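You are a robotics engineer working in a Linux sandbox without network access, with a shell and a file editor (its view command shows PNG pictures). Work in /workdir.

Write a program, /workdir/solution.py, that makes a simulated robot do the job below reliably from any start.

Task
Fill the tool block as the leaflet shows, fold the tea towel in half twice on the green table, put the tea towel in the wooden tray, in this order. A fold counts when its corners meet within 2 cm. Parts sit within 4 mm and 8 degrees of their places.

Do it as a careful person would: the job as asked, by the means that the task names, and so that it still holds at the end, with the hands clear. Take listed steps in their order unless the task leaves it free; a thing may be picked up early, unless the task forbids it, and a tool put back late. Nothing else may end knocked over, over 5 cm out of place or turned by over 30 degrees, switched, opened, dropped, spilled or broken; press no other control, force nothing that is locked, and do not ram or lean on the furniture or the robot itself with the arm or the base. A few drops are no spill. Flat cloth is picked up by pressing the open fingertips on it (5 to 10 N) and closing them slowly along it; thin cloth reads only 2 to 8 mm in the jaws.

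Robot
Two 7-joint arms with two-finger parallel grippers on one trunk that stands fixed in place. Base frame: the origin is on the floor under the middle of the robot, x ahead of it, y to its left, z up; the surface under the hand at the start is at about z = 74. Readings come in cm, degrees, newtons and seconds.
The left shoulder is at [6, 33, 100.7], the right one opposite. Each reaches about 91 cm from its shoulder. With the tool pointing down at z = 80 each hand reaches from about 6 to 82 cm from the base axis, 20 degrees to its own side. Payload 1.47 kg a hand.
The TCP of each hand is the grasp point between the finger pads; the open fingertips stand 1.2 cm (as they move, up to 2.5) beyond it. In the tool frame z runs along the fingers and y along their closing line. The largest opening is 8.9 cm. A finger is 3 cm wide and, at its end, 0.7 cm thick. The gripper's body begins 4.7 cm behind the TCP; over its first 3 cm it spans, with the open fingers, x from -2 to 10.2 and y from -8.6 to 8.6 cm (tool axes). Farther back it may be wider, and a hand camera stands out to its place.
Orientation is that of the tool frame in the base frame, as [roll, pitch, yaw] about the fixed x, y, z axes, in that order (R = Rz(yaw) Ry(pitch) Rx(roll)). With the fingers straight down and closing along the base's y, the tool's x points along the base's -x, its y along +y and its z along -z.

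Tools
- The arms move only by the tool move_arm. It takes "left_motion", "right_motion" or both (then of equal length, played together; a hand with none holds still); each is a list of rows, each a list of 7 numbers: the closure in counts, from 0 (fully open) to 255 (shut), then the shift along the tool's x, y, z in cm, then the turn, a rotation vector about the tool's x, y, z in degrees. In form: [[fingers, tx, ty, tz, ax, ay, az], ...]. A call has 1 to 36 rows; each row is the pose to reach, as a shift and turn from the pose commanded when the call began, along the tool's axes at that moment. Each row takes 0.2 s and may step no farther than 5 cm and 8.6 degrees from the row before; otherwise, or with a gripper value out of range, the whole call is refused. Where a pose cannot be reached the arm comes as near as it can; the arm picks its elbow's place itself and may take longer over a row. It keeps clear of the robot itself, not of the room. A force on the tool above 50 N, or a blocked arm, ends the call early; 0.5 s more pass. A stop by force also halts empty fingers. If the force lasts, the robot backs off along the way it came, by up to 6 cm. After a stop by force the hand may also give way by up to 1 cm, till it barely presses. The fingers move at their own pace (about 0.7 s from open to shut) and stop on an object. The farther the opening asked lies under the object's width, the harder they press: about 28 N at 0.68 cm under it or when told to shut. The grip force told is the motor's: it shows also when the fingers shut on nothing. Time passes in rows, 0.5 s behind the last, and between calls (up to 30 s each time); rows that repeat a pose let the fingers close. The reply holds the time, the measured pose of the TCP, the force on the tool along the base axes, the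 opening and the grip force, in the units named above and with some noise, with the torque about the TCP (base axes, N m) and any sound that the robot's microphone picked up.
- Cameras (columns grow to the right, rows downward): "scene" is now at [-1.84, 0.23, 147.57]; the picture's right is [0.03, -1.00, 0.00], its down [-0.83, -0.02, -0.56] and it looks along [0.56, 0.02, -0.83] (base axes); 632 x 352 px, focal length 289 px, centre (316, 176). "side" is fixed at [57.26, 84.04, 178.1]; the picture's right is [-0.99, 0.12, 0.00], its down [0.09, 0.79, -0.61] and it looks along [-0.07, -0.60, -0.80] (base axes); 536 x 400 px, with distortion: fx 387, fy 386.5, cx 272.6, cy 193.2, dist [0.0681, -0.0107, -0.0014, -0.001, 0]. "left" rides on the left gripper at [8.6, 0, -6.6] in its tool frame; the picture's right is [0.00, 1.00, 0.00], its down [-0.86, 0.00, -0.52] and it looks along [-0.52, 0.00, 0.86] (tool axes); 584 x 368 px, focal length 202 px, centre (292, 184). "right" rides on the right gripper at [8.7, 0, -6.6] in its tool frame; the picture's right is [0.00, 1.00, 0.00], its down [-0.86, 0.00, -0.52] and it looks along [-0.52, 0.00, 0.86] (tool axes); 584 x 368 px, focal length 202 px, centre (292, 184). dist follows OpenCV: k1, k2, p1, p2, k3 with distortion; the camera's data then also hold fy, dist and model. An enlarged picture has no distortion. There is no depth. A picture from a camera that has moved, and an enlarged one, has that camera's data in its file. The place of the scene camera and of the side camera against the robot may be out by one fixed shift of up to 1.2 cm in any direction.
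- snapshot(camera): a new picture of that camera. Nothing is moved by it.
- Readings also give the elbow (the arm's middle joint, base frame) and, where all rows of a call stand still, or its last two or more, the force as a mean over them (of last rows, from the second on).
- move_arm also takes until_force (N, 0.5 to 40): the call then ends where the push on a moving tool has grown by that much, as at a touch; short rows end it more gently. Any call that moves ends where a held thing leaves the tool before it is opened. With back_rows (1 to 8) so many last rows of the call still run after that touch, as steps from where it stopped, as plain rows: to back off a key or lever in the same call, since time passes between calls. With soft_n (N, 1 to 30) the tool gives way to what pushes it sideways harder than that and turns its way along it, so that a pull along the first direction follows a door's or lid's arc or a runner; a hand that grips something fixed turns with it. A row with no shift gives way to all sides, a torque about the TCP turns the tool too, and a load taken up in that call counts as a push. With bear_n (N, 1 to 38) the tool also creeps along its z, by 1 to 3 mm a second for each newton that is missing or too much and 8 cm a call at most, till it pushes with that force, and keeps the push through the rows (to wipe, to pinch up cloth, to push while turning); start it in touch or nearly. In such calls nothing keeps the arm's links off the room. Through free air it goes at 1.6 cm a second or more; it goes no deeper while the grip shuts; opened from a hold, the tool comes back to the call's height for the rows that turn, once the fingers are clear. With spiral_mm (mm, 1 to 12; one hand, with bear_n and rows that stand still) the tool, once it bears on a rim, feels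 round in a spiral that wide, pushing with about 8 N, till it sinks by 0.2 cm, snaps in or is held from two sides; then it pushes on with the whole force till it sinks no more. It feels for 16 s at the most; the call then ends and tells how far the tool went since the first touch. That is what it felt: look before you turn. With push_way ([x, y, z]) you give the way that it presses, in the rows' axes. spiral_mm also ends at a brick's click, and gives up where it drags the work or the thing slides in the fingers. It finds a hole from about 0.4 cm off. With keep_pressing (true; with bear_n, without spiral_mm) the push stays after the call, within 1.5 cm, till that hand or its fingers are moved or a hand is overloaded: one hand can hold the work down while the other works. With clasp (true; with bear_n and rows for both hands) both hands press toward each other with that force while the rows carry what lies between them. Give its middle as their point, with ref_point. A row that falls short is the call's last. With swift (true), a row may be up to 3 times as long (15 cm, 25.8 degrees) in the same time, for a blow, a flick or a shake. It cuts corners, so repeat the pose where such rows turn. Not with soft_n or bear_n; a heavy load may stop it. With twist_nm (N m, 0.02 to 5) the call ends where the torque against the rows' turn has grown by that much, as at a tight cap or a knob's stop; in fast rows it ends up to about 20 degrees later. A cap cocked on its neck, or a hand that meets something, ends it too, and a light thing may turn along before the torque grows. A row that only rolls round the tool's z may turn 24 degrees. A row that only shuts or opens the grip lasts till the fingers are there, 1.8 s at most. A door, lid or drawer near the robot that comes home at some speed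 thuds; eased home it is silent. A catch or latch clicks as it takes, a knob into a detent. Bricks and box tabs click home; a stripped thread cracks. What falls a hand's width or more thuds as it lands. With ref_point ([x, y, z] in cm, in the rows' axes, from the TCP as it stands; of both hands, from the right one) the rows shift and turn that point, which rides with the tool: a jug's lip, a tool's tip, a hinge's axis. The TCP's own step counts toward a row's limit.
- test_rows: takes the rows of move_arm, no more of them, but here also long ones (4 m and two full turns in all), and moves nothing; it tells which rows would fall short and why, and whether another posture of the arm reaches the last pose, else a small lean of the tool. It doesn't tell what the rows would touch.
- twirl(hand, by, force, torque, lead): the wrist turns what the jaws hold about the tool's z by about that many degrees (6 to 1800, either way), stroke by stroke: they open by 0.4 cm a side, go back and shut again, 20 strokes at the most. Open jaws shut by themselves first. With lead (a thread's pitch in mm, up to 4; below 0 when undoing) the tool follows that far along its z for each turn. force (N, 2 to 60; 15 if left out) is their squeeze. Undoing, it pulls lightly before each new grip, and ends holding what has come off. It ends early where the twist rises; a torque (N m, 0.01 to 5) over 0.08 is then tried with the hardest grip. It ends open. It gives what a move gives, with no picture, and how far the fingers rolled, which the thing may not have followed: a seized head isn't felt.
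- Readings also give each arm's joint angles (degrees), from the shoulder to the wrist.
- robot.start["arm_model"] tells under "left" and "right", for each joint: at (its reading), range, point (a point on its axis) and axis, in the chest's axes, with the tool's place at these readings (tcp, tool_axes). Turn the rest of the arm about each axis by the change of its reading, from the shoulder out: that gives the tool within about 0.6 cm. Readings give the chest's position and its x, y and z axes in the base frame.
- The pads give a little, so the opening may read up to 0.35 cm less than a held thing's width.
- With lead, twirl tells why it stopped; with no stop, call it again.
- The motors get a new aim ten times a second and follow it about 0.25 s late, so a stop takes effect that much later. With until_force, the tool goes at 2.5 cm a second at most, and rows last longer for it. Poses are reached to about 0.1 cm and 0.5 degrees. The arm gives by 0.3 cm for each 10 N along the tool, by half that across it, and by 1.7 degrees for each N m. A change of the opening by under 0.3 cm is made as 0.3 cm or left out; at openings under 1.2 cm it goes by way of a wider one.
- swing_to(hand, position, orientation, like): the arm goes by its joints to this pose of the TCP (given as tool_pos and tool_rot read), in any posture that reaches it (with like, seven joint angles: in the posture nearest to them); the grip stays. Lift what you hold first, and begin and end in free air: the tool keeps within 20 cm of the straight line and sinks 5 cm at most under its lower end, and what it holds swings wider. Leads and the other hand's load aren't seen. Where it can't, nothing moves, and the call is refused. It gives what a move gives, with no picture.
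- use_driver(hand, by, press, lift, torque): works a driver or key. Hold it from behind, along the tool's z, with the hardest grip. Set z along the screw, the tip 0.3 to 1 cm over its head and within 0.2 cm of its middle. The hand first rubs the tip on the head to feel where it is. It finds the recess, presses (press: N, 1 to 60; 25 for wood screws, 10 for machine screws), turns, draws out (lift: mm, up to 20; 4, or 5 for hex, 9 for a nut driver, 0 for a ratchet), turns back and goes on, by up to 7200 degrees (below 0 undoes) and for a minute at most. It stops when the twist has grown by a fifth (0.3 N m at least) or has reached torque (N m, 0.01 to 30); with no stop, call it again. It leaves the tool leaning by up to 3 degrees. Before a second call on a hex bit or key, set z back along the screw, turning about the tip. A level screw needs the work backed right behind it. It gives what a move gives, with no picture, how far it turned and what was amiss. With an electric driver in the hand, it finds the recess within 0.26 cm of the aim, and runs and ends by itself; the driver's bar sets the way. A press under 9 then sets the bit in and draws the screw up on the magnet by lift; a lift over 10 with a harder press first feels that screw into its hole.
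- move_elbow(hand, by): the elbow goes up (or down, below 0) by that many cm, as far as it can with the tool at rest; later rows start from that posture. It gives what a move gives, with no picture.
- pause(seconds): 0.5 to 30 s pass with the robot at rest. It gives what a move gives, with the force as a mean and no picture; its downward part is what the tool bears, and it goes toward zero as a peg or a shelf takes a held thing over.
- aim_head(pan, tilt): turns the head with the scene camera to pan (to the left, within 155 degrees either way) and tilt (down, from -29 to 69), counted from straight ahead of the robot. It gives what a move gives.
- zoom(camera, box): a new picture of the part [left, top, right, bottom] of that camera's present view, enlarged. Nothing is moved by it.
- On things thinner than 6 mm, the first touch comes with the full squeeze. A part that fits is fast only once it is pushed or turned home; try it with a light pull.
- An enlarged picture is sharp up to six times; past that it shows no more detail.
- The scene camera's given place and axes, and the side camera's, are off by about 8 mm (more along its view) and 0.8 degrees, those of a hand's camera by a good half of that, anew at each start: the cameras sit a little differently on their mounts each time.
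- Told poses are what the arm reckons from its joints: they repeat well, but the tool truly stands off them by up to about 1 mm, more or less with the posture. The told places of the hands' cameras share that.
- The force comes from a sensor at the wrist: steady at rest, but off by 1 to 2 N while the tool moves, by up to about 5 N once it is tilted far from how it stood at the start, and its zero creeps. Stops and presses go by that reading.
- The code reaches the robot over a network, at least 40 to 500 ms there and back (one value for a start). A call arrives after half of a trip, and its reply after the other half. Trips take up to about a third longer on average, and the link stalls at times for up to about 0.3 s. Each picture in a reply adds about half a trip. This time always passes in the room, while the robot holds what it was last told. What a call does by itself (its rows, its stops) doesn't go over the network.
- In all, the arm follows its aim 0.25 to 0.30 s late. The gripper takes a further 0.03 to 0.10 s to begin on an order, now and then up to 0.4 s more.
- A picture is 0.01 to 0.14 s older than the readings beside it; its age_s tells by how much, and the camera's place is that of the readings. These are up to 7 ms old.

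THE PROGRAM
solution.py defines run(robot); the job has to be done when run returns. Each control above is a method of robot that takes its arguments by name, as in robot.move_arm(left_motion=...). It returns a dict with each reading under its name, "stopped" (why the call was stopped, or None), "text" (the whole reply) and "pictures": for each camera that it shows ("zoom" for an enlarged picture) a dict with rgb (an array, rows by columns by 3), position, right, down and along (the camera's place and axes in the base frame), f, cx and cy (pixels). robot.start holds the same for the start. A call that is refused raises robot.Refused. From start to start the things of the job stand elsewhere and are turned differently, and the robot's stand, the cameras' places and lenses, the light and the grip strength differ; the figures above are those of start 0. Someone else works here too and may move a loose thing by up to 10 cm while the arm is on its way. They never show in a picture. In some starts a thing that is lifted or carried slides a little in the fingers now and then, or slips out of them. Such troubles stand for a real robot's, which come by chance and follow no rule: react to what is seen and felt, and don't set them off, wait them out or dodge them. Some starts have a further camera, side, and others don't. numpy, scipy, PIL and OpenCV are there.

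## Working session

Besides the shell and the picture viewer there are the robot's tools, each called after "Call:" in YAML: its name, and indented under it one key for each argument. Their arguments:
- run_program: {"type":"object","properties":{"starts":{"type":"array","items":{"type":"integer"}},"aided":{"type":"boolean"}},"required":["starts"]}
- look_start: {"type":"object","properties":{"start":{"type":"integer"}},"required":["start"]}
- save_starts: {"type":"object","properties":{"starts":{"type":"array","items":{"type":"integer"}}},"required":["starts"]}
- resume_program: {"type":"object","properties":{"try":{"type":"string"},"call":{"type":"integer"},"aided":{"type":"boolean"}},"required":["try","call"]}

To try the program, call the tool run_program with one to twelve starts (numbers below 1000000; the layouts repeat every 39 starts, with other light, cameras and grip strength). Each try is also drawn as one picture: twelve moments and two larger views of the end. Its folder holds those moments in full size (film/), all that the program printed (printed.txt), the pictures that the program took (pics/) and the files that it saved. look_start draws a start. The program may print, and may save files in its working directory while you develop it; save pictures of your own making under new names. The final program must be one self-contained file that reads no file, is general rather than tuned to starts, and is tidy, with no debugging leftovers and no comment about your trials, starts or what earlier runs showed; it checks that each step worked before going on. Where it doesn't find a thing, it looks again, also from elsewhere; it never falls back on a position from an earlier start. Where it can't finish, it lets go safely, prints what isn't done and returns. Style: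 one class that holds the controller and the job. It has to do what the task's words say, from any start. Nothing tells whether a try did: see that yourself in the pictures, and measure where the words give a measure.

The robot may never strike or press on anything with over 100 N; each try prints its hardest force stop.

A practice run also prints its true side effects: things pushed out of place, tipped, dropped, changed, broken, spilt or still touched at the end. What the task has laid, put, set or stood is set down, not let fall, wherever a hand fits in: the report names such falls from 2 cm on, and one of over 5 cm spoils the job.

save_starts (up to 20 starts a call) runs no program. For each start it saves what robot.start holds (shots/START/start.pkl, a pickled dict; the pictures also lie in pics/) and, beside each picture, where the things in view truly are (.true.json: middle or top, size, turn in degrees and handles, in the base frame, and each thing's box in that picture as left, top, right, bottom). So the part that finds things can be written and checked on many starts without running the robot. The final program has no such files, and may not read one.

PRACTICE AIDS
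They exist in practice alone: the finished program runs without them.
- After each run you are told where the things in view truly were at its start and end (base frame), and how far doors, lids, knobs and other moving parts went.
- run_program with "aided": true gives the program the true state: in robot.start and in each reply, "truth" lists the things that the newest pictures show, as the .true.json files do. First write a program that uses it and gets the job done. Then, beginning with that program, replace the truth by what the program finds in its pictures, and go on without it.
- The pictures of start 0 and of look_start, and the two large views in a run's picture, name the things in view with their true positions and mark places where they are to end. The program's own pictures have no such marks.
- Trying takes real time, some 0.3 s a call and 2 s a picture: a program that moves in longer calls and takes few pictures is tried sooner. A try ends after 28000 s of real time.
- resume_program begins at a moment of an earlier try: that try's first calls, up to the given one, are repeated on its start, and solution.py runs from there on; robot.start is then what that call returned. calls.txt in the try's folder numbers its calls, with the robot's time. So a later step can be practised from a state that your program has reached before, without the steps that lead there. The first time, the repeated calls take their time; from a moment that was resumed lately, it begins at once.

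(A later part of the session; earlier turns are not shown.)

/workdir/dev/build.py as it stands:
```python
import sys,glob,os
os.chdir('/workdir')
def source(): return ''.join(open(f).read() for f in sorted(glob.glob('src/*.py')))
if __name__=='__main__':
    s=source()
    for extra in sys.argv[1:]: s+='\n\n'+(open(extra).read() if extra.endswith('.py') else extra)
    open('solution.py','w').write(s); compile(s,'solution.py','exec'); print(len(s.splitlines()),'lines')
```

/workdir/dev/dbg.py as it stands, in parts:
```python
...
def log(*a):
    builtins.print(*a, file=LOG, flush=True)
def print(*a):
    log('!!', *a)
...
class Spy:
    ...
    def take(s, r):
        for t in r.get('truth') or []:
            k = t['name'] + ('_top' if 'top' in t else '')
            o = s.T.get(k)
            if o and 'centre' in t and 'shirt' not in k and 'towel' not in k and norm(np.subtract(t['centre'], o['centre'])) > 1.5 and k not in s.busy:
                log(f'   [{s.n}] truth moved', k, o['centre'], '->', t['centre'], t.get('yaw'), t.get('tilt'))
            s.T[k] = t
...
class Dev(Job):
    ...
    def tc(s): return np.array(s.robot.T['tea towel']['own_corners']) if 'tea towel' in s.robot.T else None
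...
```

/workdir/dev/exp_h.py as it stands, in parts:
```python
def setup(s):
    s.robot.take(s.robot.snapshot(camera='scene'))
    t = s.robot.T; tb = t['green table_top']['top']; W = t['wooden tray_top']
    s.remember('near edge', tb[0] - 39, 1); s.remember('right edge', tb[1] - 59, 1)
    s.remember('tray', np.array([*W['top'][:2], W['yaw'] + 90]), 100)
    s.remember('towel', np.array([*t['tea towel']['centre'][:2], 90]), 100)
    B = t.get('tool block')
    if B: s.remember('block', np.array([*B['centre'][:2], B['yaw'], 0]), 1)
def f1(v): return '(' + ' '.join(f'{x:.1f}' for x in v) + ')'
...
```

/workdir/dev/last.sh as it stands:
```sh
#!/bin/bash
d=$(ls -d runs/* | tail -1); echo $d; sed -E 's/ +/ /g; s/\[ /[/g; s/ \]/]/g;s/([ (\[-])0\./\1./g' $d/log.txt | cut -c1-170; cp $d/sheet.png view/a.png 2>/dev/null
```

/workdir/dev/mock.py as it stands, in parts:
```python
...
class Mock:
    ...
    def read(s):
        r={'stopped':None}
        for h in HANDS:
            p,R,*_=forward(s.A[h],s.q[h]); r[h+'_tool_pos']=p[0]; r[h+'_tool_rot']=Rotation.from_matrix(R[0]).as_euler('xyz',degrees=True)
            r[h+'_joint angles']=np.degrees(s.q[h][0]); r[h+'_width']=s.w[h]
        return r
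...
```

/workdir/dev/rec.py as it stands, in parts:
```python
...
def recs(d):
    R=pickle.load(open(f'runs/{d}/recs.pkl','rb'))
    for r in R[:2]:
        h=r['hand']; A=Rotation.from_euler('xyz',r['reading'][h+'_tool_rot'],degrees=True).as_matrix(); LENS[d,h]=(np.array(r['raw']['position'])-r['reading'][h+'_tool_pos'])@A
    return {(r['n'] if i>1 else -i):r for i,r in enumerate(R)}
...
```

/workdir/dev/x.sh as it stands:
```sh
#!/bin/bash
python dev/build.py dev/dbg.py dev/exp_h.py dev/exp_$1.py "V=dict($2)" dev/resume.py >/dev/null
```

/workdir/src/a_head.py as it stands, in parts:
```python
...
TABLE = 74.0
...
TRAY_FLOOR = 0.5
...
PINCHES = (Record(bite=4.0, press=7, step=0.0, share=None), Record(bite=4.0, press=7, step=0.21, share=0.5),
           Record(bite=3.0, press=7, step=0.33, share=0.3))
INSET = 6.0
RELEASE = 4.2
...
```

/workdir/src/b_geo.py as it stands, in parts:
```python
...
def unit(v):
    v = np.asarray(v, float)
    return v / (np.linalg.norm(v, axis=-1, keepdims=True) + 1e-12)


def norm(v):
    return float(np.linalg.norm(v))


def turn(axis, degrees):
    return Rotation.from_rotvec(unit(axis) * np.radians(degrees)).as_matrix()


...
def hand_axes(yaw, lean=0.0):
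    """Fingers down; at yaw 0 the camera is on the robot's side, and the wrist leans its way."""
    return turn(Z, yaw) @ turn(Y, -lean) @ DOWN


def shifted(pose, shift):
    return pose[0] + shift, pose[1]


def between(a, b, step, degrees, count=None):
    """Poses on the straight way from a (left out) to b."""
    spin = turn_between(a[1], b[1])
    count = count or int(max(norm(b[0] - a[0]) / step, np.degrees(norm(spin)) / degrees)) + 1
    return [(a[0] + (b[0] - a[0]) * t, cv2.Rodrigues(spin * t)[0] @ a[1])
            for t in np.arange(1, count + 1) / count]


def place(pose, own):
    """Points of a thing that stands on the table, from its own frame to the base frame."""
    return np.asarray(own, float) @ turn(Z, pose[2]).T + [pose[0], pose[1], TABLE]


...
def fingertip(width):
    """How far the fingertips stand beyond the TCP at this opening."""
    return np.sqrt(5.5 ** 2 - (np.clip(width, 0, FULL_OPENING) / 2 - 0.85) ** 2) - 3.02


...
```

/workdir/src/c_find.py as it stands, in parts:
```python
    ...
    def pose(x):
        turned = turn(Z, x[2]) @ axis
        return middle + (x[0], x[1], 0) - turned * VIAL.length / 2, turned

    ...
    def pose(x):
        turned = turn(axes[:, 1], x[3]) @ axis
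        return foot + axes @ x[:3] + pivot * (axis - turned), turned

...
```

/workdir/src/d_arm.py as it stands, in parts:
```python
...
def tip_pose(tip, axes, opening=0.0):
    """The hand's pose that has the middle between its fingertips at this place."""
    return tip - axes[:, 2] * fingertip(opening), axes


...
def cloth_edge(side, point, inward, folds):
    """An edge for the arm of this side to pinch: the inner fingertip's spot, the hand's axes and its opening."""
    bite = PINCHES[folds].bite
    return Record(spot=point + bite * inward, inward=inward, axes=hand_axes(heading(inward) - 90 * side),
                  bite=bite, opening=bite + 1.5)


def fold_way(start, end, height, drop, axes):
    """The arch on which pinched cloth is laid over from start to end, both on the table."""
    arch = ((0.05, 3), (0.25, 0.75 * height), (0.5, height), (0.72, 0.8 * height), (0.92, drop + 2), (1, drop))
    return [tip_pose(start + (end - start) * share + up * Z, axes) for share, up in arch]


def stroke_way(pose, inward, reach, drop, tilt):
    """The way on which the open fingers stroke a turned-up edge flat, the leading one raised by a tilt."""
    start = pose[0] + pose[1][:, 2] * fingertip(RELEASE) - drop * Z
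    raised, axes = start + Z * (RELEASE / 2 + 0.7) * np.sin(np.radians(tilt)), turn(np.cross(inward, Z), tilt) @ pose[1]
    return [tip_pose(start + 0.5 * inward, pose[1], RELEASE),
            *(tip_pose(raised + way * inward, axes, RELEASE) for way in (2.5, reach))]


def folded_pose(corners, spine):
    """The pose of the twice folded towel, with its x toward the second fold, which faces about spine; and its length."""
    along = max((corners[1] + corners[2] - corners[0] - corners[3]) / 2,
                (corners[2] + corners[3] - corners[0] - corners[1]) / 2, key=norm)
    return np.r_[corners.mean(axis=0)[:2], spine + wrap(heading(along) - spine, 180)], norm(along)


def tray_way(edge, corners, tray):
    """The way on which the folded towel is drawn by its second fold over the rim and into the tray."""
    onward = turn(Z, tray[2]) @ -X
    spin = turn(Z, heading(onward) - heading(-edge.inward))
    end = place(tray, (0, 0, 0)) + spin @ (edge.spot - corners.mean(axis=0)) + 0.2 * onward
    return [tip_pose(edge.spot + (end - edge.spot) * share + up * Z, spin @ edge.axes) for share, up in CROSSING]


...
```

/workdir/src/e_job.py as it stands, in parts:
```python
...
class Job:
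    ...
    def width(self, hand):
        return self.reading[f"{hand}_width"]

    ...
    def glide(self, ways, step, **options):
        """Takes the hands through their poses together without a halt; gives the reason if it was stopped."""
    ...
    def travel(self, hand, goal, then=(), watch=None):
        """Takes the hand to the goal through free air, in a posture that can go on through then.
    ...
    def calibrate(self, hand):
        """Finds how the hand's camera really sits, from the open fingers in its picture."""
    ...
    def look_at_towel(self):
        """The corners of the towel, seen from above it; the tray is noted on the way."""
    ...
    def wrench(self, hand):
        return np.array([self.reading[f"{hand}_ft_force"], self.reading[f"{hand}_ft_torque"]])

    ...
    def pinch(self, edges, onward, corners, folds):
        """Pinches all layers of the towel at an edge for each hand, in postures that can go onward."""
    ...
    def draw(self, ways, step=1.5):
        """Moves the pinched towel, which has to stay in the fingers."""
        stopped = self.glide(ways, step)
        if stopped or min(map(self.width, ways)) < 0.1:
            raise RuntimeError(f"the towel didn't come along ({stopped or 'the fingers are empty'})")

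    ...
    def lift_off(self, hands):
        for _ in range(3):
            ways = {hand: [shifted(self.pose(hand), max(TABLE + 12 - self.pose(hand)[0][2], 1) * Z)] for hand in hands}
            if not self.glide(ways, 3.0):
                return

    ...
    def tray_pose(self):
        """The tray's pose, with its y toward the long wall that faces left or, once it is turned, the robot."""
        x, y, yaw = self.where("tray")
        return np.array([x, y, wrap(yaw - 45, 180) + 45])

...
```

```bash
cd /workdir; cat > dev/f1.py <<'E'
import re,sys,glob,numpy as np
def arrs(l): return [np.array([float(x) for x in g.split()]) for g in re.findall(r'\[([^\]p]*)\]',l)]
def f(v): return '('+' '.join(f'{x:.1f}'.replace('0.','.') for x in v)+')'
for r in sys.argv[1:]:
  for d in sorted(glob.glob(f'runs/{r}_*')):
    L=open(d+'/log.txt').read().split('\n')
    i=[k for k,l in enumerate(L) if 'drawn' in l]
    if not i: continue
    i=i[-1]; a=[l for l in L[:i] if 'folds 0' in l][-1]; b=[l for l in L[i:] if 'folds 1' in l][0]
    e=arrs(a)[1].reshape(4,2); yaw=np.degrees(-(e[2,0]+e[3,0]-e[0,0]-e[1,0])/80.6)
    print(d[5:8],int(d.split('start')[1])%39, 'err',f(e.ravel()),f'yaw {yaw:.1f}', 'drawn',f(arrs(L[i])[0]), 'miss',*map(f,arrs(b)[2:4]), 'err1', f(arrs(b)[1]))
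E
python dev/f1.py 066 049 045
```

```text
066 0 err (-.0 .3 .4 -.0 .5 -.2 .4 -.1) yaw -0.4 drawn (1.6 .5 2.3 .5) miss (.2 .6 .9) (-.5 -.6 .4) err1 (-.1 .4 -.2 -.3)
066 4 err (.2 .2 -.0 .3 .4 -.1 .3 -.3) yaw -0.4 drawn (6.1 .3 6.3 .2) miss (.3 .3 .8) (-.6 -.3 .6) err1 (.2 .3 -.1 -.3)
066 7 err (-.2 .4 -.2 .5 -.2 -.2 -.1 -.1) yaw -0.1 drawn (2.9 .0 2.9 -.1) miss (.3 .5 .6) (-.2 -.3 .2) err1 (-.1 .4 -.0 -.2)
066 12 err (.1 .3 -.0 .6 -.1 .0 -.2 -.1) yaw 0.3 drawn (1.0 .0 1.0 -.1) miss (.4 .4 .8) (-.4 -.4 .5) err1 (-.2 .5 -.3 -.0)
066 16 err (.1 .7 .2 .5 .2 .0 .1 -.1) yaw -0.0 drawn (.9 .1 1.3 .1) miss (.5 .2 .4) (-.9 -.7 .4) err1 (.2 .5 -.7 .0)
066 18 err (.1 .2 .2 .2 .4 -.1 .1 -.1) yaw -0.1 drawn (7.2 -.5 7.2 -.5) miss (.1 .6 .8) (.1 .0 .6) err1 (-.0 .4 .0 -.0)
066 22 err (.2 .5 .1 .3 .1 .1 .2 -.1) yaw -0.0 drawn (1.7 .4 2.4 .2) miss (.4 .4 .9) (-.6 -.5 .4) err1 (.1 .6 -.2 -.2)
066 24 err (-.2 .2 -.0 .3 -.1 -.4 -.0 -.2) yaw -0.1 drawn (1.0 .1 1.1 .0) miss (.6 .9 2.3) (-.7 -.3 .4) err1 (.2 .5 -.3 .1)
066 25 err (-.2 .2 -.1 .3 .6 -.7 -.1 -.1) yaw -0.6 drawn (1.1 .1 1.6 .1) miss (-.5 1.2 .5) (.5 .2 1.5) err1 (-.6 .5 -.2 .4)
066 26 err (-.2 .3 -.1 -.2 .1 -.3 .3 -.2) yaw -0.5 drawn (2.9 .2 3.0 .1) miss (-1.4 .8 1.0) (-.8 -.9 .2) err1 (-1.2 .0 -.6 -.2)
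066 30 err (.2 .6 .3 .3 .3 -.2 .3 -.2) yaw -0.1 drawn (2.9 -.2 2.5 -.3) miss (.1 .7 .7) (.1 -.1 .4) err1 (.1 .5 .2 .1)
066 33 err (.0 .4 -.2 .3 .1 -.1 .1 -.1) yaw -0.3 drawn (4.0 -.1 4.0 -.1) miss (.0 .7 .7) (.0 -.1 .2) err1 (-.1 .5 .2 -.0)
049 1 err (.2 .5 .2 .2 .4 -.1 .3 -.1) yaw -0.2 drawn (2.5 -.1 2.8 -.2) miss (.3 .6 .8) (.0 -.2 .6) err1 (.0 .5 .4 -.0)
049 4 err (.2 .5 -.0 .6 .2 .1 .0 -.1) yaw -0.0 drawn (6.4 .0 6.4 .0) miss (-.1 .6 .4) (-.1 -.1 .2) err1 (-.2 .3 .0 .0)
049 21 err (.3 .6 .2 .8 .4 .5 .1 .1) yaw -0.0 drawn (1.1 .1 1.3 .1) miss (.2 .4 .2) (-.3 -.2 .6) err1 (.3 .8 -.0 .2)
049 10 err (-.0 .5 .0 .3 .1 -.2 -.0 .0) yaw -0.1 drawn (2.8 .0 2.7 -.2) miss (.2 .6 .7) (-.2 -.2 .3) err1 (-.3 .4 .0 -.0)
049 11 err (-1.0 -.6 -.4 -.5 -.3 .0 -1.1 .1) yaw 0.0 drawn (1.1 .0 1.3 .0) miss (.2 .7 .6) (.1 -.2 .4) err1 (-.9 -.7 -.9 -.1)
049 19 err (-.3 .3 -.5 .6 -.3 -.1 -.3 -.2) yaw -0.1 drawn (6.0 -.1 5.8 -.1) miss (.2 .6 .7) (.1 -.2 .2) err1 (-.3 .5 -.2 .0)
049 30 err (-.0 .4 -.2 .3 .1 -.4 .2 -.2) yaw -0.4 drawn (2.7 .0 2.9 .0) miss (.2 .6 .7) (-.2 -.3 .4) err1 (-.0 .4 .0 -.2)
049 36 err (-.2 .2 -.2 .1 .1 -.3 -.0 -.3) yaw -0.4 drawn (.8 .1 1.1 .0) miss (.2 .5 .7) (-.3 -.2 .6) err1 (-.2 .1 -.1 -.3)
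045 0 err (-.0 .3 .1 .5 .3 .0 .1 .0) yaw -0.2 drawn (1.9 .1 2.1 .1) miss (.1 .5 .9) (-.6 -.2 .5) err1 (.1 .4 -.3 -.1)
045 1 err (.2 .5 .2 .2 .4 -.1 .3 -.3) yaw -0.2 drawn (2.6 -.2 2.9 -.2) miss (.2 .5 .9) (-.5 -.3 .6) err1 (.1 .5 -.1 -.1)
045 4 err (-.1 .5 -.0 .6 .2 .1 .0 -.1) yaw -0.2 drawn (6.5 .0 6.3 -.2) miss (.0 .5 .5) (-.4 -.2 .8) err1 (-.1 .4 -.2 -.1)
045 10 err (.2 .4 .1 .7 .3 .3 .2 .0) yaw -0.1 drawn (2.6 .0 2.5 .0) miss (.1 .4 .4) (-.7 -.2 .6) err1 (.4 .7 -.4 .2)
045 11 err (-.3 .1 -.1 .2 -.0 -.5 .1 -.4) yaw -0.4 drawn (.9 .2 1.1 .1) miss (.3 .4 .8) (-.6 -.5 .3) err1 (-.0 .1 -.3 -.4)
045 19 err (.2 .6 .3 .6 .4 .4 -.0 .0) yaw 0.1 drawn (5.8 .1 6.0 .0) miss (.2 .3 .3) (-.7 -.4 .3) err1 (.0 .6 -.6 .1)
045 21 err (.3 .6 .2 1.1 .4 .5 .1 .1) yaw -0.0 drawn (1.1 .1 1.2 .0) miss (.2 .3 .2) (-.8 -.5 .4) err1 (.1 .8 -.5 .3)
045 31 err (.1 .4 .1 .6 .1 .1 .2 .1) yaw -0.1 drawn (6.0 .4 5.9 .4) miss (.4 .3 .7) (-.6 -.5 .4) err1 (.1 .5 -.3 .0)
```

```bash
cd /workdir; for k in 30 22 18 25 16 24; do grep 'folds 1' runs/066_start234$k/log.txt | cut -c1-30; done; cat > dev/exp_f.py <<'E'
def MAIN(s):
    P = PINCHES[1]; P.bite = V.get('bite', 4.0); P.step = V.get('step', P.step); P.press = V.get('press', P.press); setup(s); s.calibrate('right')
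    c = s.look_at_towel()
    tags = []
    near_right, far_right, far_left, near_left = c
    def shot(tag):
        r = s.robot.snapshot(camera='right'); s.robot.take(r)
        cv2.imwrite(f'z_{tag}.png', cv2.resize(r['pictures']['right']['rgb'][90:330, 132:452, ::-1], (440, 330))); tags.append(tag)
        t = s.tc(); p, R = s.pose('right'); tip = p + R[:, 2] * fingertip(s.width('right')); log(tag, f"w {s.width('right')} h {tip[2] - TABLE:.1f}", *[f1(q - tip * (1, 1, 0) - TABLE * Z) for q in t[2:]], f1(t[2] - t[0]), f1(t[3] - t[0]))
    inward = unit(near_right - near_left); away = np.cross(Z, inward); inset = V.get('inset', INSET)
    edge = cloth_edge(-1, near_left + inset * away, inward, 1)
    end = near_right + (inset - 0.2) * away - (edge.bite + V.get('short', -0.3)) * inward
    way = fold_way(edge.spot - 0.5 * inward, end, V.get('height', 15), V.get('drop', 2.0), edge.axes)
    stroked = stroke_way(way[-1], inward, 7, 0.5, 0)[-1]
    def done():
        ims = [cv2.imread(f'z_{k}.png') for k in tags]; ims += [ims[0] * 0] * (-len(ims) % 4)
        cv2.imwrite('sheet.png', cv2.resize(np.vstack([np.hstack(ims[i:i + 4]) for i in range(0, len(ims), 4)]), None, fx=.7, fy=.7, interpolation=cv2.INTER_AREA))
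    send = s.send
    def spy(paths, **o):
        if 'bear_n' in o and len(paths['right']) > 10:
            ops = np.maximum(s.opening['right'], V.get('least', 0)); s.opening['right'] = edge.opening; shot('pressed')
            s.opening['right'] = ops; r = send(paths, **o); shot('pinched')
            return r
        return send(paths, **o)
    s.send = spy
    if V.get('fixed'): s.load_share = lambda *a: P.share
    s.pinch({"right": edge}, {"right": [*way, stroked, shifted(stroked, 8 * Z)]}, c, 1)
    if V.get('stop'): return done()
    s.draw({'right': way[:3]}); shot('top'); s.draw({'right': way[3:]}); shot('w')
    if 'release' in V: globals()[V['release']](s, shot, inward)
    else:
        s.opening['right'] = np.linspace(1.5, RELEASE, 5); s.send({'right': [s.pose('right')] * 5}); shot('open')
        w = stroke_way(s.pose('right'), inward, 7, .5, 0)
        s.glide({'right': w[:2]}, .7); shot('s1'); s.glide({'right': w[2:]}, .7); shot('s2')
    s.lift_off(['right']); shot('off'); s.look_at_towel()
    done()
E
sh dev/x.sh f ""
```

```text
[23 p5 t48] towel folds 1 side
[25 p5 t53] towel folds 1 side
[37 p8 t77] towel folds 1 side
[23 p5 t51] towel folds 1 side
[23 p5 t60] towel folds 1 side
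[21 p5 t50] towel folds 1 side
[23 p6 t52] towel folds 1 side
```

Call:
resume_program:
  try: "066_start23430"
  call: 23
  aided: true

```text
start 23430: the program ran to its end; ended at 88 s after 31 calls; force stops 0; side effects: none; picture: runs/067_start23430/film.png
truly, at the start (base frame, cm): tool block middle [60.5, 49.2, 76.0], turned -72.0 degrees; little spade middle [40.6, 40.1, 74.7], turned 172.0 degrees; little rake middle [30.4, 34.1, 74.7], turned 178.0 degrees; little tamper middle [45.3, 38.1, 74.7], turned -180.0 degrees; little brush middle [35.7, 37.1, 74.7], turned 177.0 degrees; little dibber middle [48.8, 38.6, 74.7], turned -179.0 degrees; gravel vial middle [66.7, 13.1, 77.0], turned -131.0 degrees; sand vial middle [74.7, 3.9, 77.0], turned 33.0 degrees; charcoal vial middle [63.4, -4.6, 77.0], turned 8.0 degrees; chalk vial middle [69.0, 3.5, 77.0], turned -73.0 degrees; bark vial middle [61.3, 13.5, 77.0], turned -98.0 degrees; tea towel middle [42.2, 2.1, 74.1], its own corners [[27.2, -18.3, 74.1], [55.4, -18.6, 74.1], [56.5, 21.6, 74.1], [28.3, 22.0, 74.1]], 100% lying open; green table top [66.5, 5.0, 74.0], turned 90.0 degrees; wooden tray top [46.6, -33.8, 74.5], turned 88.0 degrees; wooden tray middle [46.6, -33.8, 75.4], turned -92.0 degrees
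truly, at the end (base frame, cm): tool block middle [60.5, 49.2, 76.0], turned -72.0 degrees; little spade middle [40.6, 40.1, 74.7], turned 172.0 degrees; little rake middle [30.4, 34.1, 74.7], turned 178.0 degrees; little tamper middle [45.3, 38.1, 74.7], turned -180.0 degrees; little brush middle [35.7, 37.1, 74.7], turned 177.0 degrees; little dibber middle [48.8, 38.6, 74.7], turned -179.0 degrees; gravel vial middle [66.7, 13.1, 77.0], turned -131.0 degrees; sand vial middle [74.7, 3.9, 77.0], turned 33.0 degrees; charcoal vial middle [63.4, -4.6, 77.0], turned 8.0 degrees; chalk vial middle [69.0, 3.5, 77.0], turned -73.0 degrees; bark vial middle [61.3, 13.5, 77.0], turned -98.0 degrees; tea towel middle [37.4, -8.9, 74.4], its own corners [[30.5, -18.2, 74.1], [30.5, -17.6, 74.3], [30.6, -18.9, 74.4], [30.2, -17.9, 75.3]], 28% lying open; green table top [66.5, 5.0, 74.0], turned 90.0 degrees; wooden tray top [46.9, -35.0, 74.5], turned 91.0 degrees
```

```bash
cd /workdir; bash dev/last.sh
```

```text
runs/067_start23430
[6 p3 t53] towel folds 1 sides [14. 40.6 14.3 39.8] err [.2 .5 .2 .1] miss [.1 .7 .7] [.1 -.1 .4]
pressed w 5.59 h .1 (-6.0 1.2 .5) (-6.1 1.4 .1) (1.5 40.1 .4) (1.4 40.3 .0)
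pinched w .77 h .2 (-5.5 1.9 1.1) (-5.1 2.2 .7) (1.9 38.3 1.0) (2.3 38.6 .6)
[15 p6 t67] pinch [1.0, .71] [.77]
top w .71 h 14.5 (-5.7 1.5 15.5) (-5.5 1.8 15.0) (1.1 21.1 15.4) (1.3 21.4 14.9)
w w .71 h 2.0 (-5.7 1.5 2.9) (-5.5 1.9 2.6) (.4 5.1 2.8) (.6 5.5 2.5)
open w 4.17 h 2.1 (-6.0 -3.0 2.1) (-6.1 -2.6 2.1) (.1 .5 2.0) (.0 .9 2.0)
s1 w 4.17 h 1.6 (-5.9 -1.6 .4) (-6.3 -.6 1.3) (.1 -.7 .3) (-.3 .3 1.2)
s2 w 4.11 h 1.6 (-5.8 2.8 .4) (-6.2 3.8 1.3) (.1 -.7 .3) (-.3 .3 1.2)
off w 4.17 h 9.7 (-5.7 2.7 .4) (-6.1 3.7 1.3) (.1 -.7 .3) (-.3 .3 1.2)
[30 p13 t88] towel folds 2 sides [13.9 20.8 14.5 20.2] miss [-.01 .6 .2] [.11 -.7 .3] [-.3 .3 1.2] MAX 1.40 top 2.4 tray err [-.3 1.2 -3.] off [9. -26.3]
[30 p13 t88] END real 131 cpu 3
```

View /workdir/view/a.png

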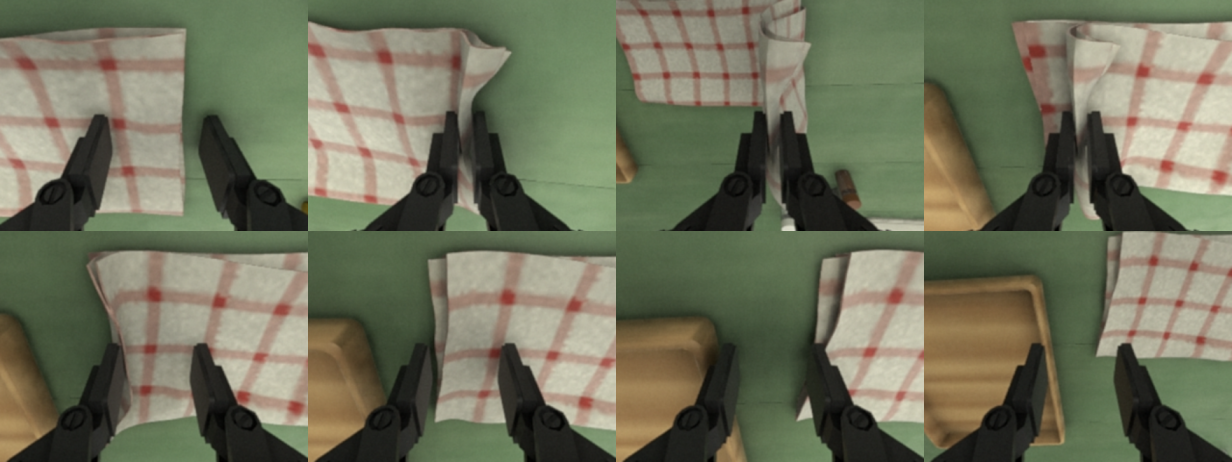

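```bash
cd /workdir; ls runs/066_start23430/pics | head -40 | tr '\n' ' '; sed -n 22,40p runs/066_start23430/calls.txt | tr '\n' ';'; grep -n pinch runs/066_start234{30,22}/log.txt | cut -c1-90
```

```text
000_left.json 000_left.png 000_right.json 000_right.png 000_scene.json 000_scene.png 000_side.json 000_side.png 002_zoom.json 002_zoom.png 004_zoom.json 004_zoom.png 009_right.json 009_right.png 013_right.json 013_right.png 030_right.json 030_right.png 033_right.json 033_right.png 052_right.json 052_right.png 054_right.json 054_right.png 056_right.json 056_right.png 059_right.json 059_right.png 071_right.json 071_right.png 076_right.json 076_right.png 087_right.json 087_right.png 089_right.json 089_right.png 098_right.json 098_right.png 105_right.json 105_right.png 22 48.0 s move_arm;23 48.1 s snapshot;24 51.1 s move_arm;25 51.1 s snapshot;26 52.8 s move_arm;27 54.8 s move_arm;28 55.8 s move_arm;29 57.8 s move_arm;30 58.8 s move_arm;31 60.8 s move_arm;32 65.0 s move_arm;33 72.3 s move_arm;34 75.0 s move_arm;35 78.5 s move_arm;36 80.0 s move_arm;37 81.1 s move_arm;38 83.6 s move_arm;39 83.6 s snapshot;40 85.2 s move_arm;runs/066_start23430/log.txt:2:[14 p4 t25]  pinch [] [0.24, 0.24]
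runs/066_start23430/log.txt:5:[32 p6 t65]  pinch [0.03, 1.0, 0.28] [0.65]
runs/066_start23430/log.txt:16:[75 p14 t156]  pinch [0.76, 0.04] [1.04]
runs/066_start23422/log.txt:3:[16 p4 t30]  pinch [] [0.24, 0.24]
runs/066_start23422/log.txt:7:[36 p6 t76]  pinch [-1.0, -0.25, 1.0] [0.48]
runs/066_start23422/log.txt:13:[71 p12 t162]  pinch [0.3] [0.48]
```

```bash
cd /workdir; python - <<'E'
import pickle,cv2,numpy as np,glob
ims=[]
for k in ('18','00','07','25','33','04'):
    R=pickle.load(open(f'runs/066_start234{k}/recs.pkl','rb'))
    r=R[-3]; im=cv2.imdecode(r['raw']['rgb'],1)[...,::-1]
    raw=r['raw']; c=np.array(r['truth']['tea towel']['centre'])-raw['position']
    u=raw['cx']+raw['f']*(c@raw['right'])/(c@raw['along']); v=raw['cy']+raw['f']*(c@raw['down'])/(c@raw['along'])
    im=cv2.getRectSubPix(np.ascontiguousarray(im),(170,130),(float(u),float(v))); im=cv2.resize(im,None,fx=2.6,fy=2.6,interpolation=cv2.INTER_CUBIC)
    cv2.putText(im,k,(5,20),0,.7,(0,255,255),2); ims.append(im)
cv2.imwrite('view/a.png',np.vstack([np.hstack(ims[:3]),np.hstack(ims[3:])]))
E
```

```text
(no output)
```

View /workdir/view/a.png

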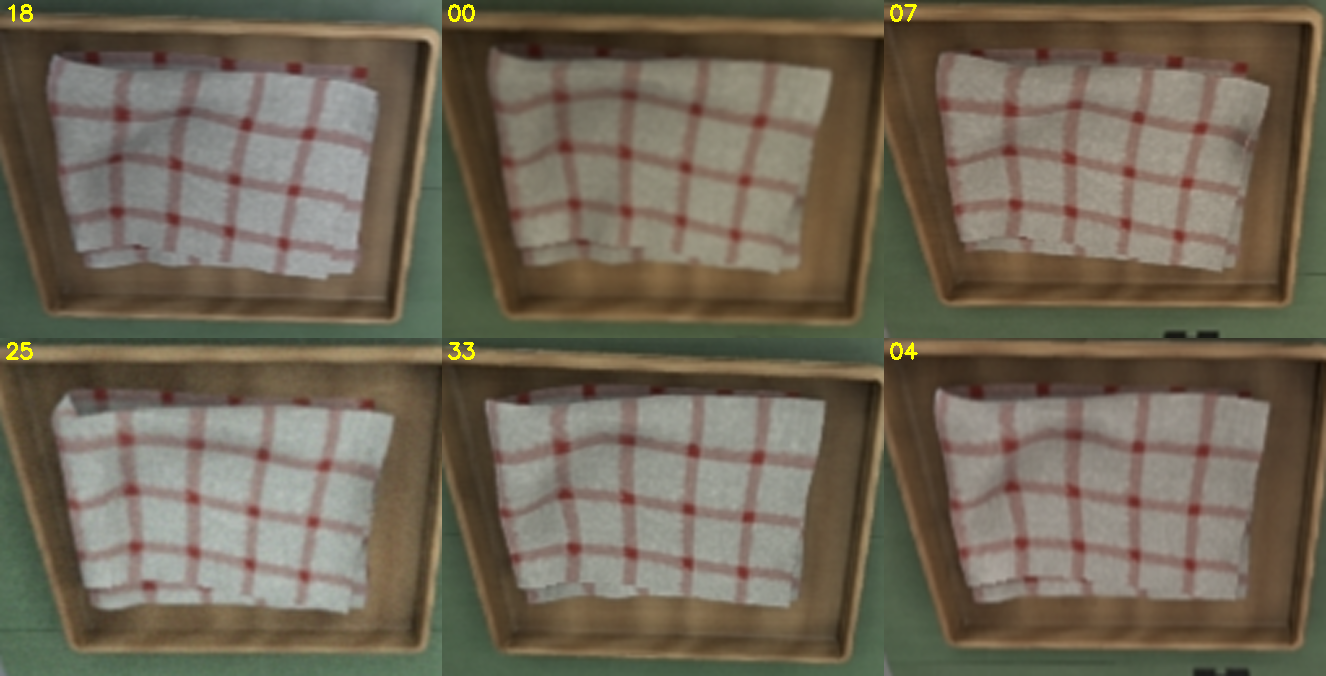

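```bash
cd /workdir; for k in 18 00 25 07; do grep 'folds 2' runs/066_start234$k/log.txt | sed -n 3p | cut -c1-30; done; cat > dev/exp_s.py <<'E'
def MAIN(s):
    P = PINCHES[2]; P.bite = V.get('bite', P.bite); P.press = V.get('press', P.press); P.step = V.get('step', P.step); P.share = V.get('share', P.share)
    setup(s); s.calibrate('right')
    corners = s.look_at_towel(); tags = []
    pose, length = folded_pose(corners, -90); tray = s.tray_pose(); F = turn(Z, pose[2] - 90)
    def shot(tag, pic=True):
        if pic:
            r = s.robot.snapshot(camera='right'); s.robot.take(r)
            cv2.imwrite(f'z_{tag}.png', cv2.resize(r['pictures']['right']['rgb'][50:300, 125:459, ::-1], (440, 330))); tags.append(tag)
        t = s.tc(); log(tag, f"w {s.width('right')}", f1((t[0] - place(pose, 0 * Z)) @ F), *[f1((q - t[0]) @ F) for q in t[1:]], f'MAX {max(norm(a - b) for a in t for b in t):.2f}', 'top', round(s.robot.T['tea towel'].get('top_z') - TABLE, 1))
    edge = cloth_edge(1, place(pose, (length / 2, V.get('off', 0), 0)), turn(Z, pose[2]) @ -X, 2)
    if 'cross' in V: globals()['CROSSING'] = V['cross']
    way = tray_way(edge, corners, tray)
    tilts = V.get('tilts', [0] * len(way))
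    way = [tip_pose(p + R[:, 2] * fingertip(0), turn(np.cross(edge.inward, Z), -a) @ R) for (p, R), a in zip(way, tilts)]
    send = s.send
    def spy(paths, **o):
        if 'bear_n' in o and len(paths['right']) > 10:
            ops = np.maximum(s.opening['right'], V.get('least', 0)); s.opening['right'] = edge.opening; shot('pressed')
            s.opening['right'] = ops; r = send(paths, **o); shot('pinched')
            return r
        return send(paths, **o)
    s.send = spy
    if V.get('fixed'): s.load_share = lambda *a: P.share
    s.pinch({"right": edge}, {"right": way}, corners, 2); s.send = send
    s.draw({"right": way[:2]}); shot('lift')
    for k, p in enumerate(between(way[1], way[2], 1, 1, 2) + way[3:]): s.draw({'right': [p]}, V.get('speed', 1.5)); shot(f'w{k}', k % 2 == 1)
    if 'back' in V: s.draw({'right': [shifted(s.pose('right'), V['back'] * edge.inward)]}); shot('back')
    s.opening['right'] = np.linspace(1.5, RELEASE, 5); s.send({'right': [s.pose('right')] * 5}); shot('open')
    s.lift_off(['right']); shot('off')
    if 'smooth' in V: smooth(s, shot, tray, *V['smooth'])
    ims = [cv2.imread(f'z_{k}.png') for k in tags]; ims += [ims[0] * 0] * (-len(ims) % 4)
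    cv2.imwrite('sheet.png', cv2.resize(np.vstack([np.hstack(ims[i:i + 4]) for i in range(0, len(ims), 4)]), None, fx=.7, fy=.7, interpolation=cv2.INTER_AREA))
def smooth(s, shot, tray, heights, a, b, side=0):
    s.opening['right'] = 6.0
    for h in heights:
        pts = [tip_pose(place(tray, (x, side, TRAY_FLOOR + up)), hand_axes(tray[2]), 6.0) for x, up in ((a, 5), (a, h), (b, h), (b, 5))]
        s.travel('right', pts[0], pts); s.glide({'right': pts[1:2]}, 1.5); shot(f'd{h}', False); log(s.wrench('right')[0])
        s.glide({'right': pts[2:3]}, 1.0); shot(f's{h}'); s.glide({'right': pts[3:]}, 1.5); shot(f'u{h}', False)
E
sh dev/x.sh s "smooth=((1.5,1.1,0.8),-4,6)"
```

```text
[73 p14 t163] towel folds 2 si
[60 p11 t135] towel folds 2 si
[59 p11 t134] towel folds 2 si
[60 p11 t149] towel folds 2 si
```

Call:
resume_program:
  try: "066_start23418"
  call: 73
  aided: true

```text
start 23418: the program ran to its end; ended at 226 s after 45 calls; force stops 0; side effects: none; picture: runs/068_start23418/film.png
truly, at the start (base frame, cm): tool block middle [57.6, 38.9, 76.0], turned -99.0 degrees; little spade middle [35.2, 33.2, 74.7], turned -176.0 degrees; little rake middle [25.5, 33.4, 74.7], turned -174.0 degrees; little tamper middle [40.1, 42.6, 74.7], turned 179.0 degrees; little brush middle [30.2, 32.5, 74.7], turned 178.0 degrees; little dibber middle [44.6, 34.2, 74.7], turned 178.0 degrees; gravel vial middle [57.4, 13.6, 77.0], turned 126.0 degrees; sand vial middle [74.5, -0.3, 77.0], turned 2.0 degrees; charcoal vial middle [63.3, 0.3, 77.0], turned 176.0 degrees; chalk vial middle [57.2, 22.3, 77.0], turned -65.0 degrees; bark vial middle [57.3, -1.9, 77.0], turned 106.0 degrees; tea towel middle [37.5, 0.0, 74.1], its own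 corners [[21.9, -19.8, 74.1], [49.4, -20.7, 76.0], [52.5, 18.9, 74.1], [24.4, 20.3, 74.1]], 100% lying open; green table top [61.5, 5.0, 74.0], turned 90.0 degrees; wooden tray top [52.7, -34.5, 74.5], turned 62.0 degrees; tool block leaflet middle [77.0, 28.3, 87.3], turned -89.0 degrees; wooden tray middle [52.7, -34.5, 75.4], turned -118.0 degrees
truly, at the end (base frame, cm): tool block middle [57.6, 38.9, 76.0], turned -99.0 degrees; little spade middle [35.2, 33.2, 74.7], turned -176.0 degrees; little rake middle [25.5, 33.4, 74.7], turned -174.0 degrees; little tamper middle [40.1, 42.6, 74.7], turned 179.0 degrees; little brush middle [30.2, 32.5, 74.7], turned 178.0 degrees; little dibber middle [44.6, 34.2, 74.7], turned 178.0 degrees; gravel vial middle [58.7, 13.1, 77.0], turned 102.0 degrees; sand vial middle [74.5, -0.3, 77.0], turned 2.0 degrees; charcoal vial middle [63.3, 0.3, 77.0], turned 176.0 degrees; chalk vial middle [57.2, 22.3, 77.0], turned -65.0 degrees; bark vial middle [58.8, -3.1, 77.0], turned 133.0 degrees; tea towel middle [52.5, -31.3, 75.1], its own corners [[59.8, -23.0, 74.6], [59.8, -23.4, 74.8], [59.4, -22.5, 74.8], [59.3, -22.5, 75.1]], 24% lying open; green table top [61.5, 5.0, 74.0], turned 90.0 degrees; wooden tray top [52.8, -34.7, 74.5], turned 179.0 degrees; wooden tray middle [52.8, -34.7, 75.4], turned -1.0 degrees; folded yellow t-shirt middle [46.5, 81.8, 77.1], turned -89.0 degrees
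```

```bash
cd /workdir; bash dev/last.sh
```

```text
runs/068_start23418
[6 p3 t168] towel folds 2 sides [15.3 19.1 15.1 20.6] miss [.48 .86 1.7] [.01 .1 2.6] [.52 1.26 3.7] MAX 3.94 top 4.4 tray err [.2 . 1.] off [-27.9 .3]
pressed w 4.56 (-5.9 -9.3 .3) (.5 .9 1.7) (.1 .1 2.7) (.5 1.3 3.7) MAX 3.94 top 4.4
pinched w 1.0 (-5.8 -9.4 .4) (.7 .9 1.9) (.7 -.1 2.3) (1.0 1.2 3.2) MAX 3.57 top 4.2
[17 p6 t186] pinch [-.51, 1.0, .82] [1.0]
lift w .81 (-3.5 -6.2 .8) (.3 .8 1.2) (.3 .1 1.4) (.4 1.6 2.3) MAX 2.82 top 7.7
w0 w .81 (-4.0 1.3 .1) (-.2 .7 .2) (.0 .1 .3) (-.4 1.6 .9) MAX 1.90 top 8.1
w1 w .81 (-5.0 10.0 .1) (-.0 .7 .1) (.3 .1 .2) (.1 1.7 .8) MAX 1.88 top 8.1
w2 w .81 (-4.2 16.2 1.2) (.0 .4 .1) (.6 -.0 .1) (.3 1.8 .5) MAX 1.89 top 6.8
w3 w .81 (-3.6 18.2 .7) (-.1 .5 .1) (.5 .1 .2) (.2 1.9 1.0) MAX 2.15 top 5.1
open w 4.16 (-3.6 18.2 .7) (-.1 .5 .1) (.5 .1 .2) (.2 1.8 .8) MAX 1.97 top 3.6
off w 4.16 (-3.6 18.2 .7) (-.1 .5 .1) (.5 .1 .2) (.2 1.8 .8) MAX 1.97 top 3.6
d1.5 w 5.95 (-3.6 18.2 .7) (-.1 .5 .1) (.5 .1 .2) (.2 1.8 .8) MAX 1.97 top 3.6
[.3 .6 .4]
s1.5 w 5.95 (-3.6 18.2 .7) (-.1 .5 .1) (.5 .1 .2) (.2 1.8 .8) MAX 1.97 top 3.6
u1.5 w 5.95 (-3.6 18.2 .7) (-.1 .5 .1) (.5 .1 .2) (.2 1.8 .8) MAX 1.97 top 3.6
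d1.1 w 5.95 (-3.6 18.2 .7) (-.1 .5 .1) (.5 .1 .2) (.2 1.8 .8) MAX 1.97 top 3.6
[.2 .6 .5]
s1.1 w 5.95 (-3.6 18.2 .7) (-.1 .5 .1) (.5 .1 .2) (.2 1.8 .8) MAX 1.97 top 3.6
u1.1 w 5.95 (-3.6 18.2 .7) (-.1 .5 .1) (.5 .1 .2) (.2 1.8 .8) MAX 1.97 top 3.6
d0.8 w 5.95 (-3.6 18.2 .7) (-.1 .5 .1) (.5 .1 .2) (.2 1.8 .8) MAX 1.97 top 3.5
[.1 .3 .5]
s0.8 w 5.95 (-4.2 16.6 .6) (.0 .5 .2) (.4 -.4 .2) (.6 -.4 .5) MAX 1.12 top 4.1
u0.8 w 5.95 (-4.2 16.7 .6) (.0 .4 .2) (.4 -.5 .2) (.5 -.5 .5) MAX 1.07 top 3.6
[44 p14 t226] END real 182 cpu 3
```

View /workdir/view/a.png

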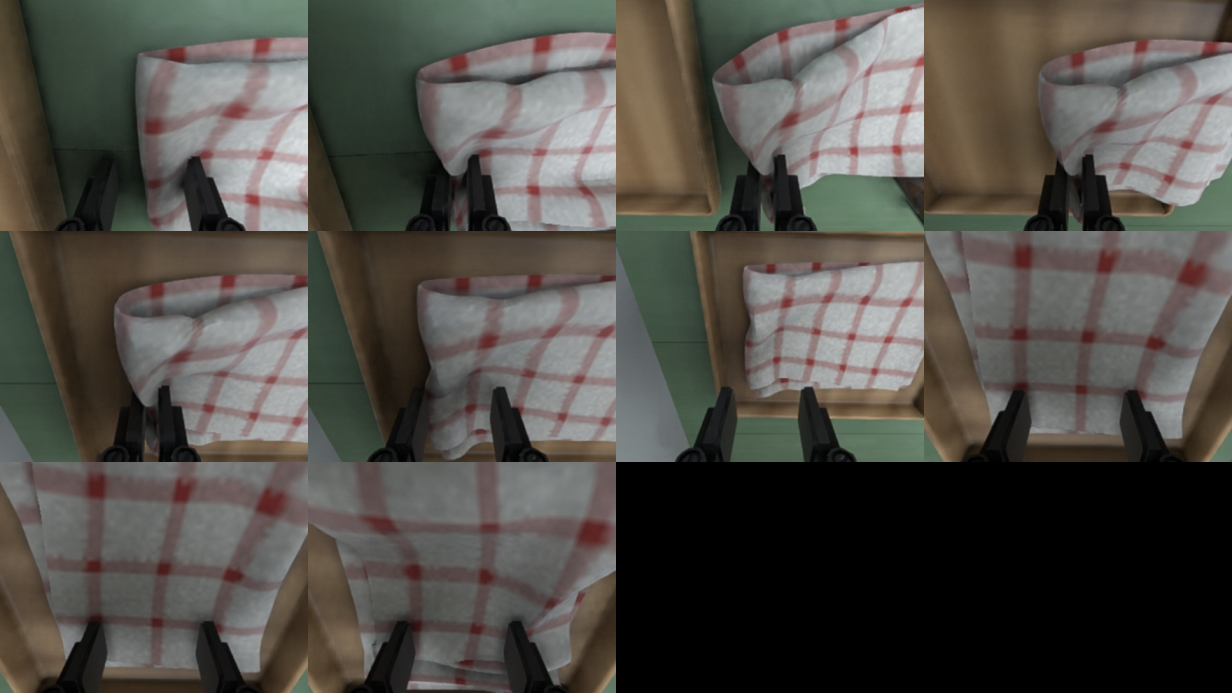

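```bash
cd /workdir; sh dev/x.sh s "fixed=1,step=.42"
```

```text
(no output)
```

Call:
resume_program:
  try: "066_start23400"
  call: 60
  aided: true

```text
start 23400: the program ran to its end; ended at 163 s after 26 calls; force stops 0; side effects: none; picture: runs/069_start23400/film.png
truly, at the start (base frame, cm): tool block middle [59.6, 33.7, 76.0], turned 89.0 degrees; little spade middle [41.1, 30.8, 74.7], turned -174.0 degrees; little rake middle [29.5, 25.2, 74.7], turned -180.0 degrees; little tamper middle [45.3, 33.1, 74.7], turned -180.0 degrees; little brush middle [35.3, 31.6, 74.7], turned 179.0 degrees; little dibber middle [50.7, 32.6, 74.7], turned 167.0 degrees; gravel vial middle [66.4, 6.8, 77.0], turned 146.0 degrees; sand vial middle [83.0, -2.7, 77.0], turned 166.0 degrees; charcoal vial middle [67.6, -9.2, 77.0], turned -148.0 degrees; chalk vial middle [84.6, 5.7, 77.0], turned 20.0 degrees; bark vial middle [64.6, 16.8, 77.0], turned -86.0 degrees; tea towel middle [42.8, -4.6, 74.1], its own corners [[28.8, -25.6, 74.1], [56.9, -24.7, 74.1], [56.2, 15.5, 74.1], [28.1, 14.6, 74.1]], 100% lying open; green table top [66.5, 0.0, 74.0], turned 90.0 degrees; wooden tray top [58.4, -40.9, 74.5], turned 70.0 degrees; wooden tray middle [58.4, -40.9, 75.4], turned -110.0 degrees
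truly, at the end (base frame, cm): tool block middle [59.6, 33.7, 76.0], turned 89.0 degrees; little spade middle [41.1, 30.8, 74.7], turned -174.0 degrees; little rake middle [29.5, 25.2, 74.7], turned -180.0 degrees; little tamper middle [45.3, 33.1, 74.7], turned -180.0 degrees; little brush middle [35.3, 31.6, 74.7], turned 179.0 degrees; little dibber middle [50.7, 32.6, 74.7], turned 167.0 degrees; gravel vial middle [66.4, 6.8, 77.0], turned 146.0 degrees; sand vial middle [83.0, -2.7, 77.0], turned 166.0 degrees; charcoal vial middle [67.6, -9.2, 77.0], turned -148.0 degrees; chalk vial middle [84.6, 5.7, 77.0], turned 20.0 degrees; bark vial middle [64.6, 16.8, 77.0], turned -86.0 degrees; tea towel middle [57.7, -40.1, 74.9], its own corners [[64.5, -30.3, 74.6], [64.3, -30.6, 74.8], [64.3, -30.4, 74.9], [64.4, -31.4, 75.6]], 28% lying open; green table top [66.5, 0.0, 74.0], turned 90.0 degrees; wooden tray top [58.3, -39.6, 74.5], turned 180.0 degrees; wooden tray middle [58.3, -39.6, 75.4], turned 0.0 degrees; folded yellow t-shirt middle [51.5, 76.8, 77.1], turned -89.0 degrees
```

```bash
cd /workdir; bash dev/last.sh; cp view/a.png view/b.png; sh dev/x.sh s "fixed=1,step=.42,tilts=(10,30,30,30,20)"
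```

```text
runs/069_start23400
[6 p3 t140] towel folds 2 sides [15.2 20.6 14.3 21.] miss [.14 .59 .2] [-.52 -.27 .3] [-.47 .53 1.] MAX 1.22 top 2.2 tray err [.2 -.2 -1.] off [-27.1 1.4]
pressed w 4.52 (-6.1 -9.6 .1) (.1 .6 .2) (-.5 -.3 .3) (-.5 .5 1.0) MAX 1.22 top 2.2
pinched w .69 (-5.9 -9.3 .1) (.1 .5 .2) (-.2 -.4 .3) (-.2 .7 1.0) MAX 1.30 top 2.7
[13 p6 t150] pinch [] [.69]
lift w .49 (-5.6 -5.6 .1) (.1 .5 .2) (-.1 .1 .3) (-.0 1.3 1.0) MAX 1.64 top 6.7
w0 w .49 (-5.1 1.8 .1) (.1 .6 .2) (.0 .2 .3) (-.0 1.3 1.1) MAX 1.71 top 7.1
w1 w .49 (-4.8 10.0 .1) (.1 .4 .2) (.1 .2 .3) (.0 1.0 1.4) MAX 1.72 top 7.2
w2 w .49 (-4.0 16.0 .6) (.3 .3 .2) (.2 .1 .3) (.1 1.1 1.0) MAX 1.49 top 5.8
w3 w .49 (-3.5 18.0 .6) (.2 .3 .2) (.2 .1 .3) (.1 1.1 1.0) MAX 1.49 top 4.3
open w 4.19 (-3.5 18.0 .6) (.2 .3 .2) (.2 .1 .3) (.1 1.1 1.0) MAX 1.49 top 3.0
off w 4.19 (-3.5 18.0 .6) (.2 .3 .2) (.2 .1 .3) (.1 1.1 1.0) MAX 1.49 top 3.0
[25 p11 t163] END real 103 cpu 2
```

Call:
resume_program:
  try: "066_start23400"
  call: 60
  aided: true

```text
start 23400: the program ran to its end; ended at 164 s after 26 calls; force stops 0; side effects: none; picture: runs/070_start23400/film.png
truly, at the start (base frame, cm): tool block middle [59.6, 33.7, 76.0], turned 89.0 degrees; little spade middle [41.1, 30.8, 74.7], turned -174.0 degrees; little rake middle [29.5, 25.2, 74.7], turned -180.0 degrees; little tamper middle [45.3, 33.1, 74.7], turned -180.0 degrees; little brush middle [35.3, 31.6, 74.7], turned 179.0 degrees; little dibber middle [50.7, 32.6, 74.7], turned 167.0 degrees; gravel vial middle [66.4, 6.8, 77.0], turned 146.0 degrees; sand vial middle [83.0, -2.7, 77.0], turned 166.0 degrees; charcoal vial middle [67.6, -9.2, 77.0], turned -148.0 degrees; chalk vial middle [84.6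, 5.7, 77.0], turned 20.0 degrees; bark vial middle [64.6, 16.8, 77.0], turned -86.0 degrees; tea towel middle [42.8, -4.6, 74.1], its own corners [[28.8, -25.6, 74.1], [56.9, -24.7, 74.1], [56.2, 15.5, 74.1], [28.1, 14.6, 74.1]], 100% lying open; green table top [66.5, 0.0, 74.0], turned 90.0 degrees; wooden tray top [58.4, -40.9, 74.5], turned 70.0 degrees; wooden tray middle [58.4, -40.9, 75.4], turned -110.0 degrees
truly, at the end (base frame, cm): tool block middle [59.6, 33.7, 76.0], turned 89.0 degrees; little spade middle [41.1, 30.8, 74.7], turned -174.0 degrees; little rake middle [29.5, 25.2, 74.7], turned -180.0 degrees; little tamper middle [45.3, 33.1, 74.7], turned -180.0 degrees; little brush middle [35.3, 31.6, 74.7], turned 179.0 degrees; little dibber middle [50.7, 32.6, 74.7], turned 167.0 degrees; gravel vial middle [66.4, 6.8, 77.0], turned 146.0 degrees; sand vial middle [83.0, -2.7, 77.0], turned 166.0 degrees; charcoal vial middle [67.6, -9.2, 77.0], turned -148.0 degrees; chalk vial middle [84.6, 5.7, 77.0], turned 20.0 degrees; bark vial middle [64.6, 16.8, 77.0], turned -86.0 degrees; tea towel middle [57.8, -40.7, 74.9], its own corners [[64.5, -30.8, 74.6], [64.3, -31.1, 74.8], [64.4, -31.1, 74.9], [64.5, -31.9, 75.5]], 27% lying open; green table top [66.5, 0.0, 74.0], turned 90.0 degrees; wooden tray top [58.3, -39.6, 74.5], turned 180.0 degrees; wooden tray middle [58.3, -39.6, 75.4], turned 0.0 degrees; folded yellow t-shirt middle [51.5, 76.8, 77.1], turned -89.0 degrees
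```

```bash
cd /workdir; bash dev/last.sh;  python -c "
import cv2,numpy as np
cv2.imwrite('view/a.png',np.vstack([cv2.imread('view/b.png'),cv2.imread('view/a.png')]))"
```

```text
runs/070_start23400
[6 p3 t140] towel folds 2 sides [15.2 20.6 14.3 21.] miss [.14 .59 .2] [-.52 -.27 .3] [-.47 .53 1.] MAX 1.22 top 2.2 tray err [.2 -.4 .] off [-27.1 1.4]
pressed w 4.52 (-6.1 -9.6 .1) (.1 .6 .2) (-.5 -.3 .3) (-.5 .5 1.0) MAX 1.22 top 2.0
pinched w .63 (-5.9 -9.4 .1) (.1 .5 .2) (-.4 -.3 .3) (-.4 .8 .9) MAX 1.27 top 2.6
[13 p6 t150] pinch [] [.63]
lift w .49 (-5.6 -4.4 .1) (.1 .6 .2) (.0 .1 .3) (-.0 1.4 1.0) MAX 1.72 top 7.2
w0 w .49 (-5.0 3.0 .1) (.2 .5 .2) (.0 .1 .3) (-.0 1.3 1.1) MAX 1.71 top 7.5
w1 w .49 (-4.8 11.8 .1) (.3 -.2 .9) (.1 -.3 1.1) (-.1 .0 2.7) MAX 2.70 top 7.3
w2 w .49 (-3.9 17.0 .6) (.2 .3 .2) (.0 .1 .3) (-.1 1.0 1.0) MAX 1.42 top 5.9
w3 w .49 (-3.5 18.5 .6) (.2 .4 .2) (.1 .4 .3) (.0 1.2 1.0) MAX 1.56 top 4.3
open w 4.19 (-3.5 18.5 .6) (.2 .3 .2) (.1 .3 .3) (.0 1.1 .9) MAX 1.42 top 2.9
off w 4.19 (-3.5 18.5 .6) (.2 .3 .2) (.1 .3 .3) (.0 1.1 .9) MAX 1.42 top 2.9
[25 p11 t164] END real 107 cpu 2
```

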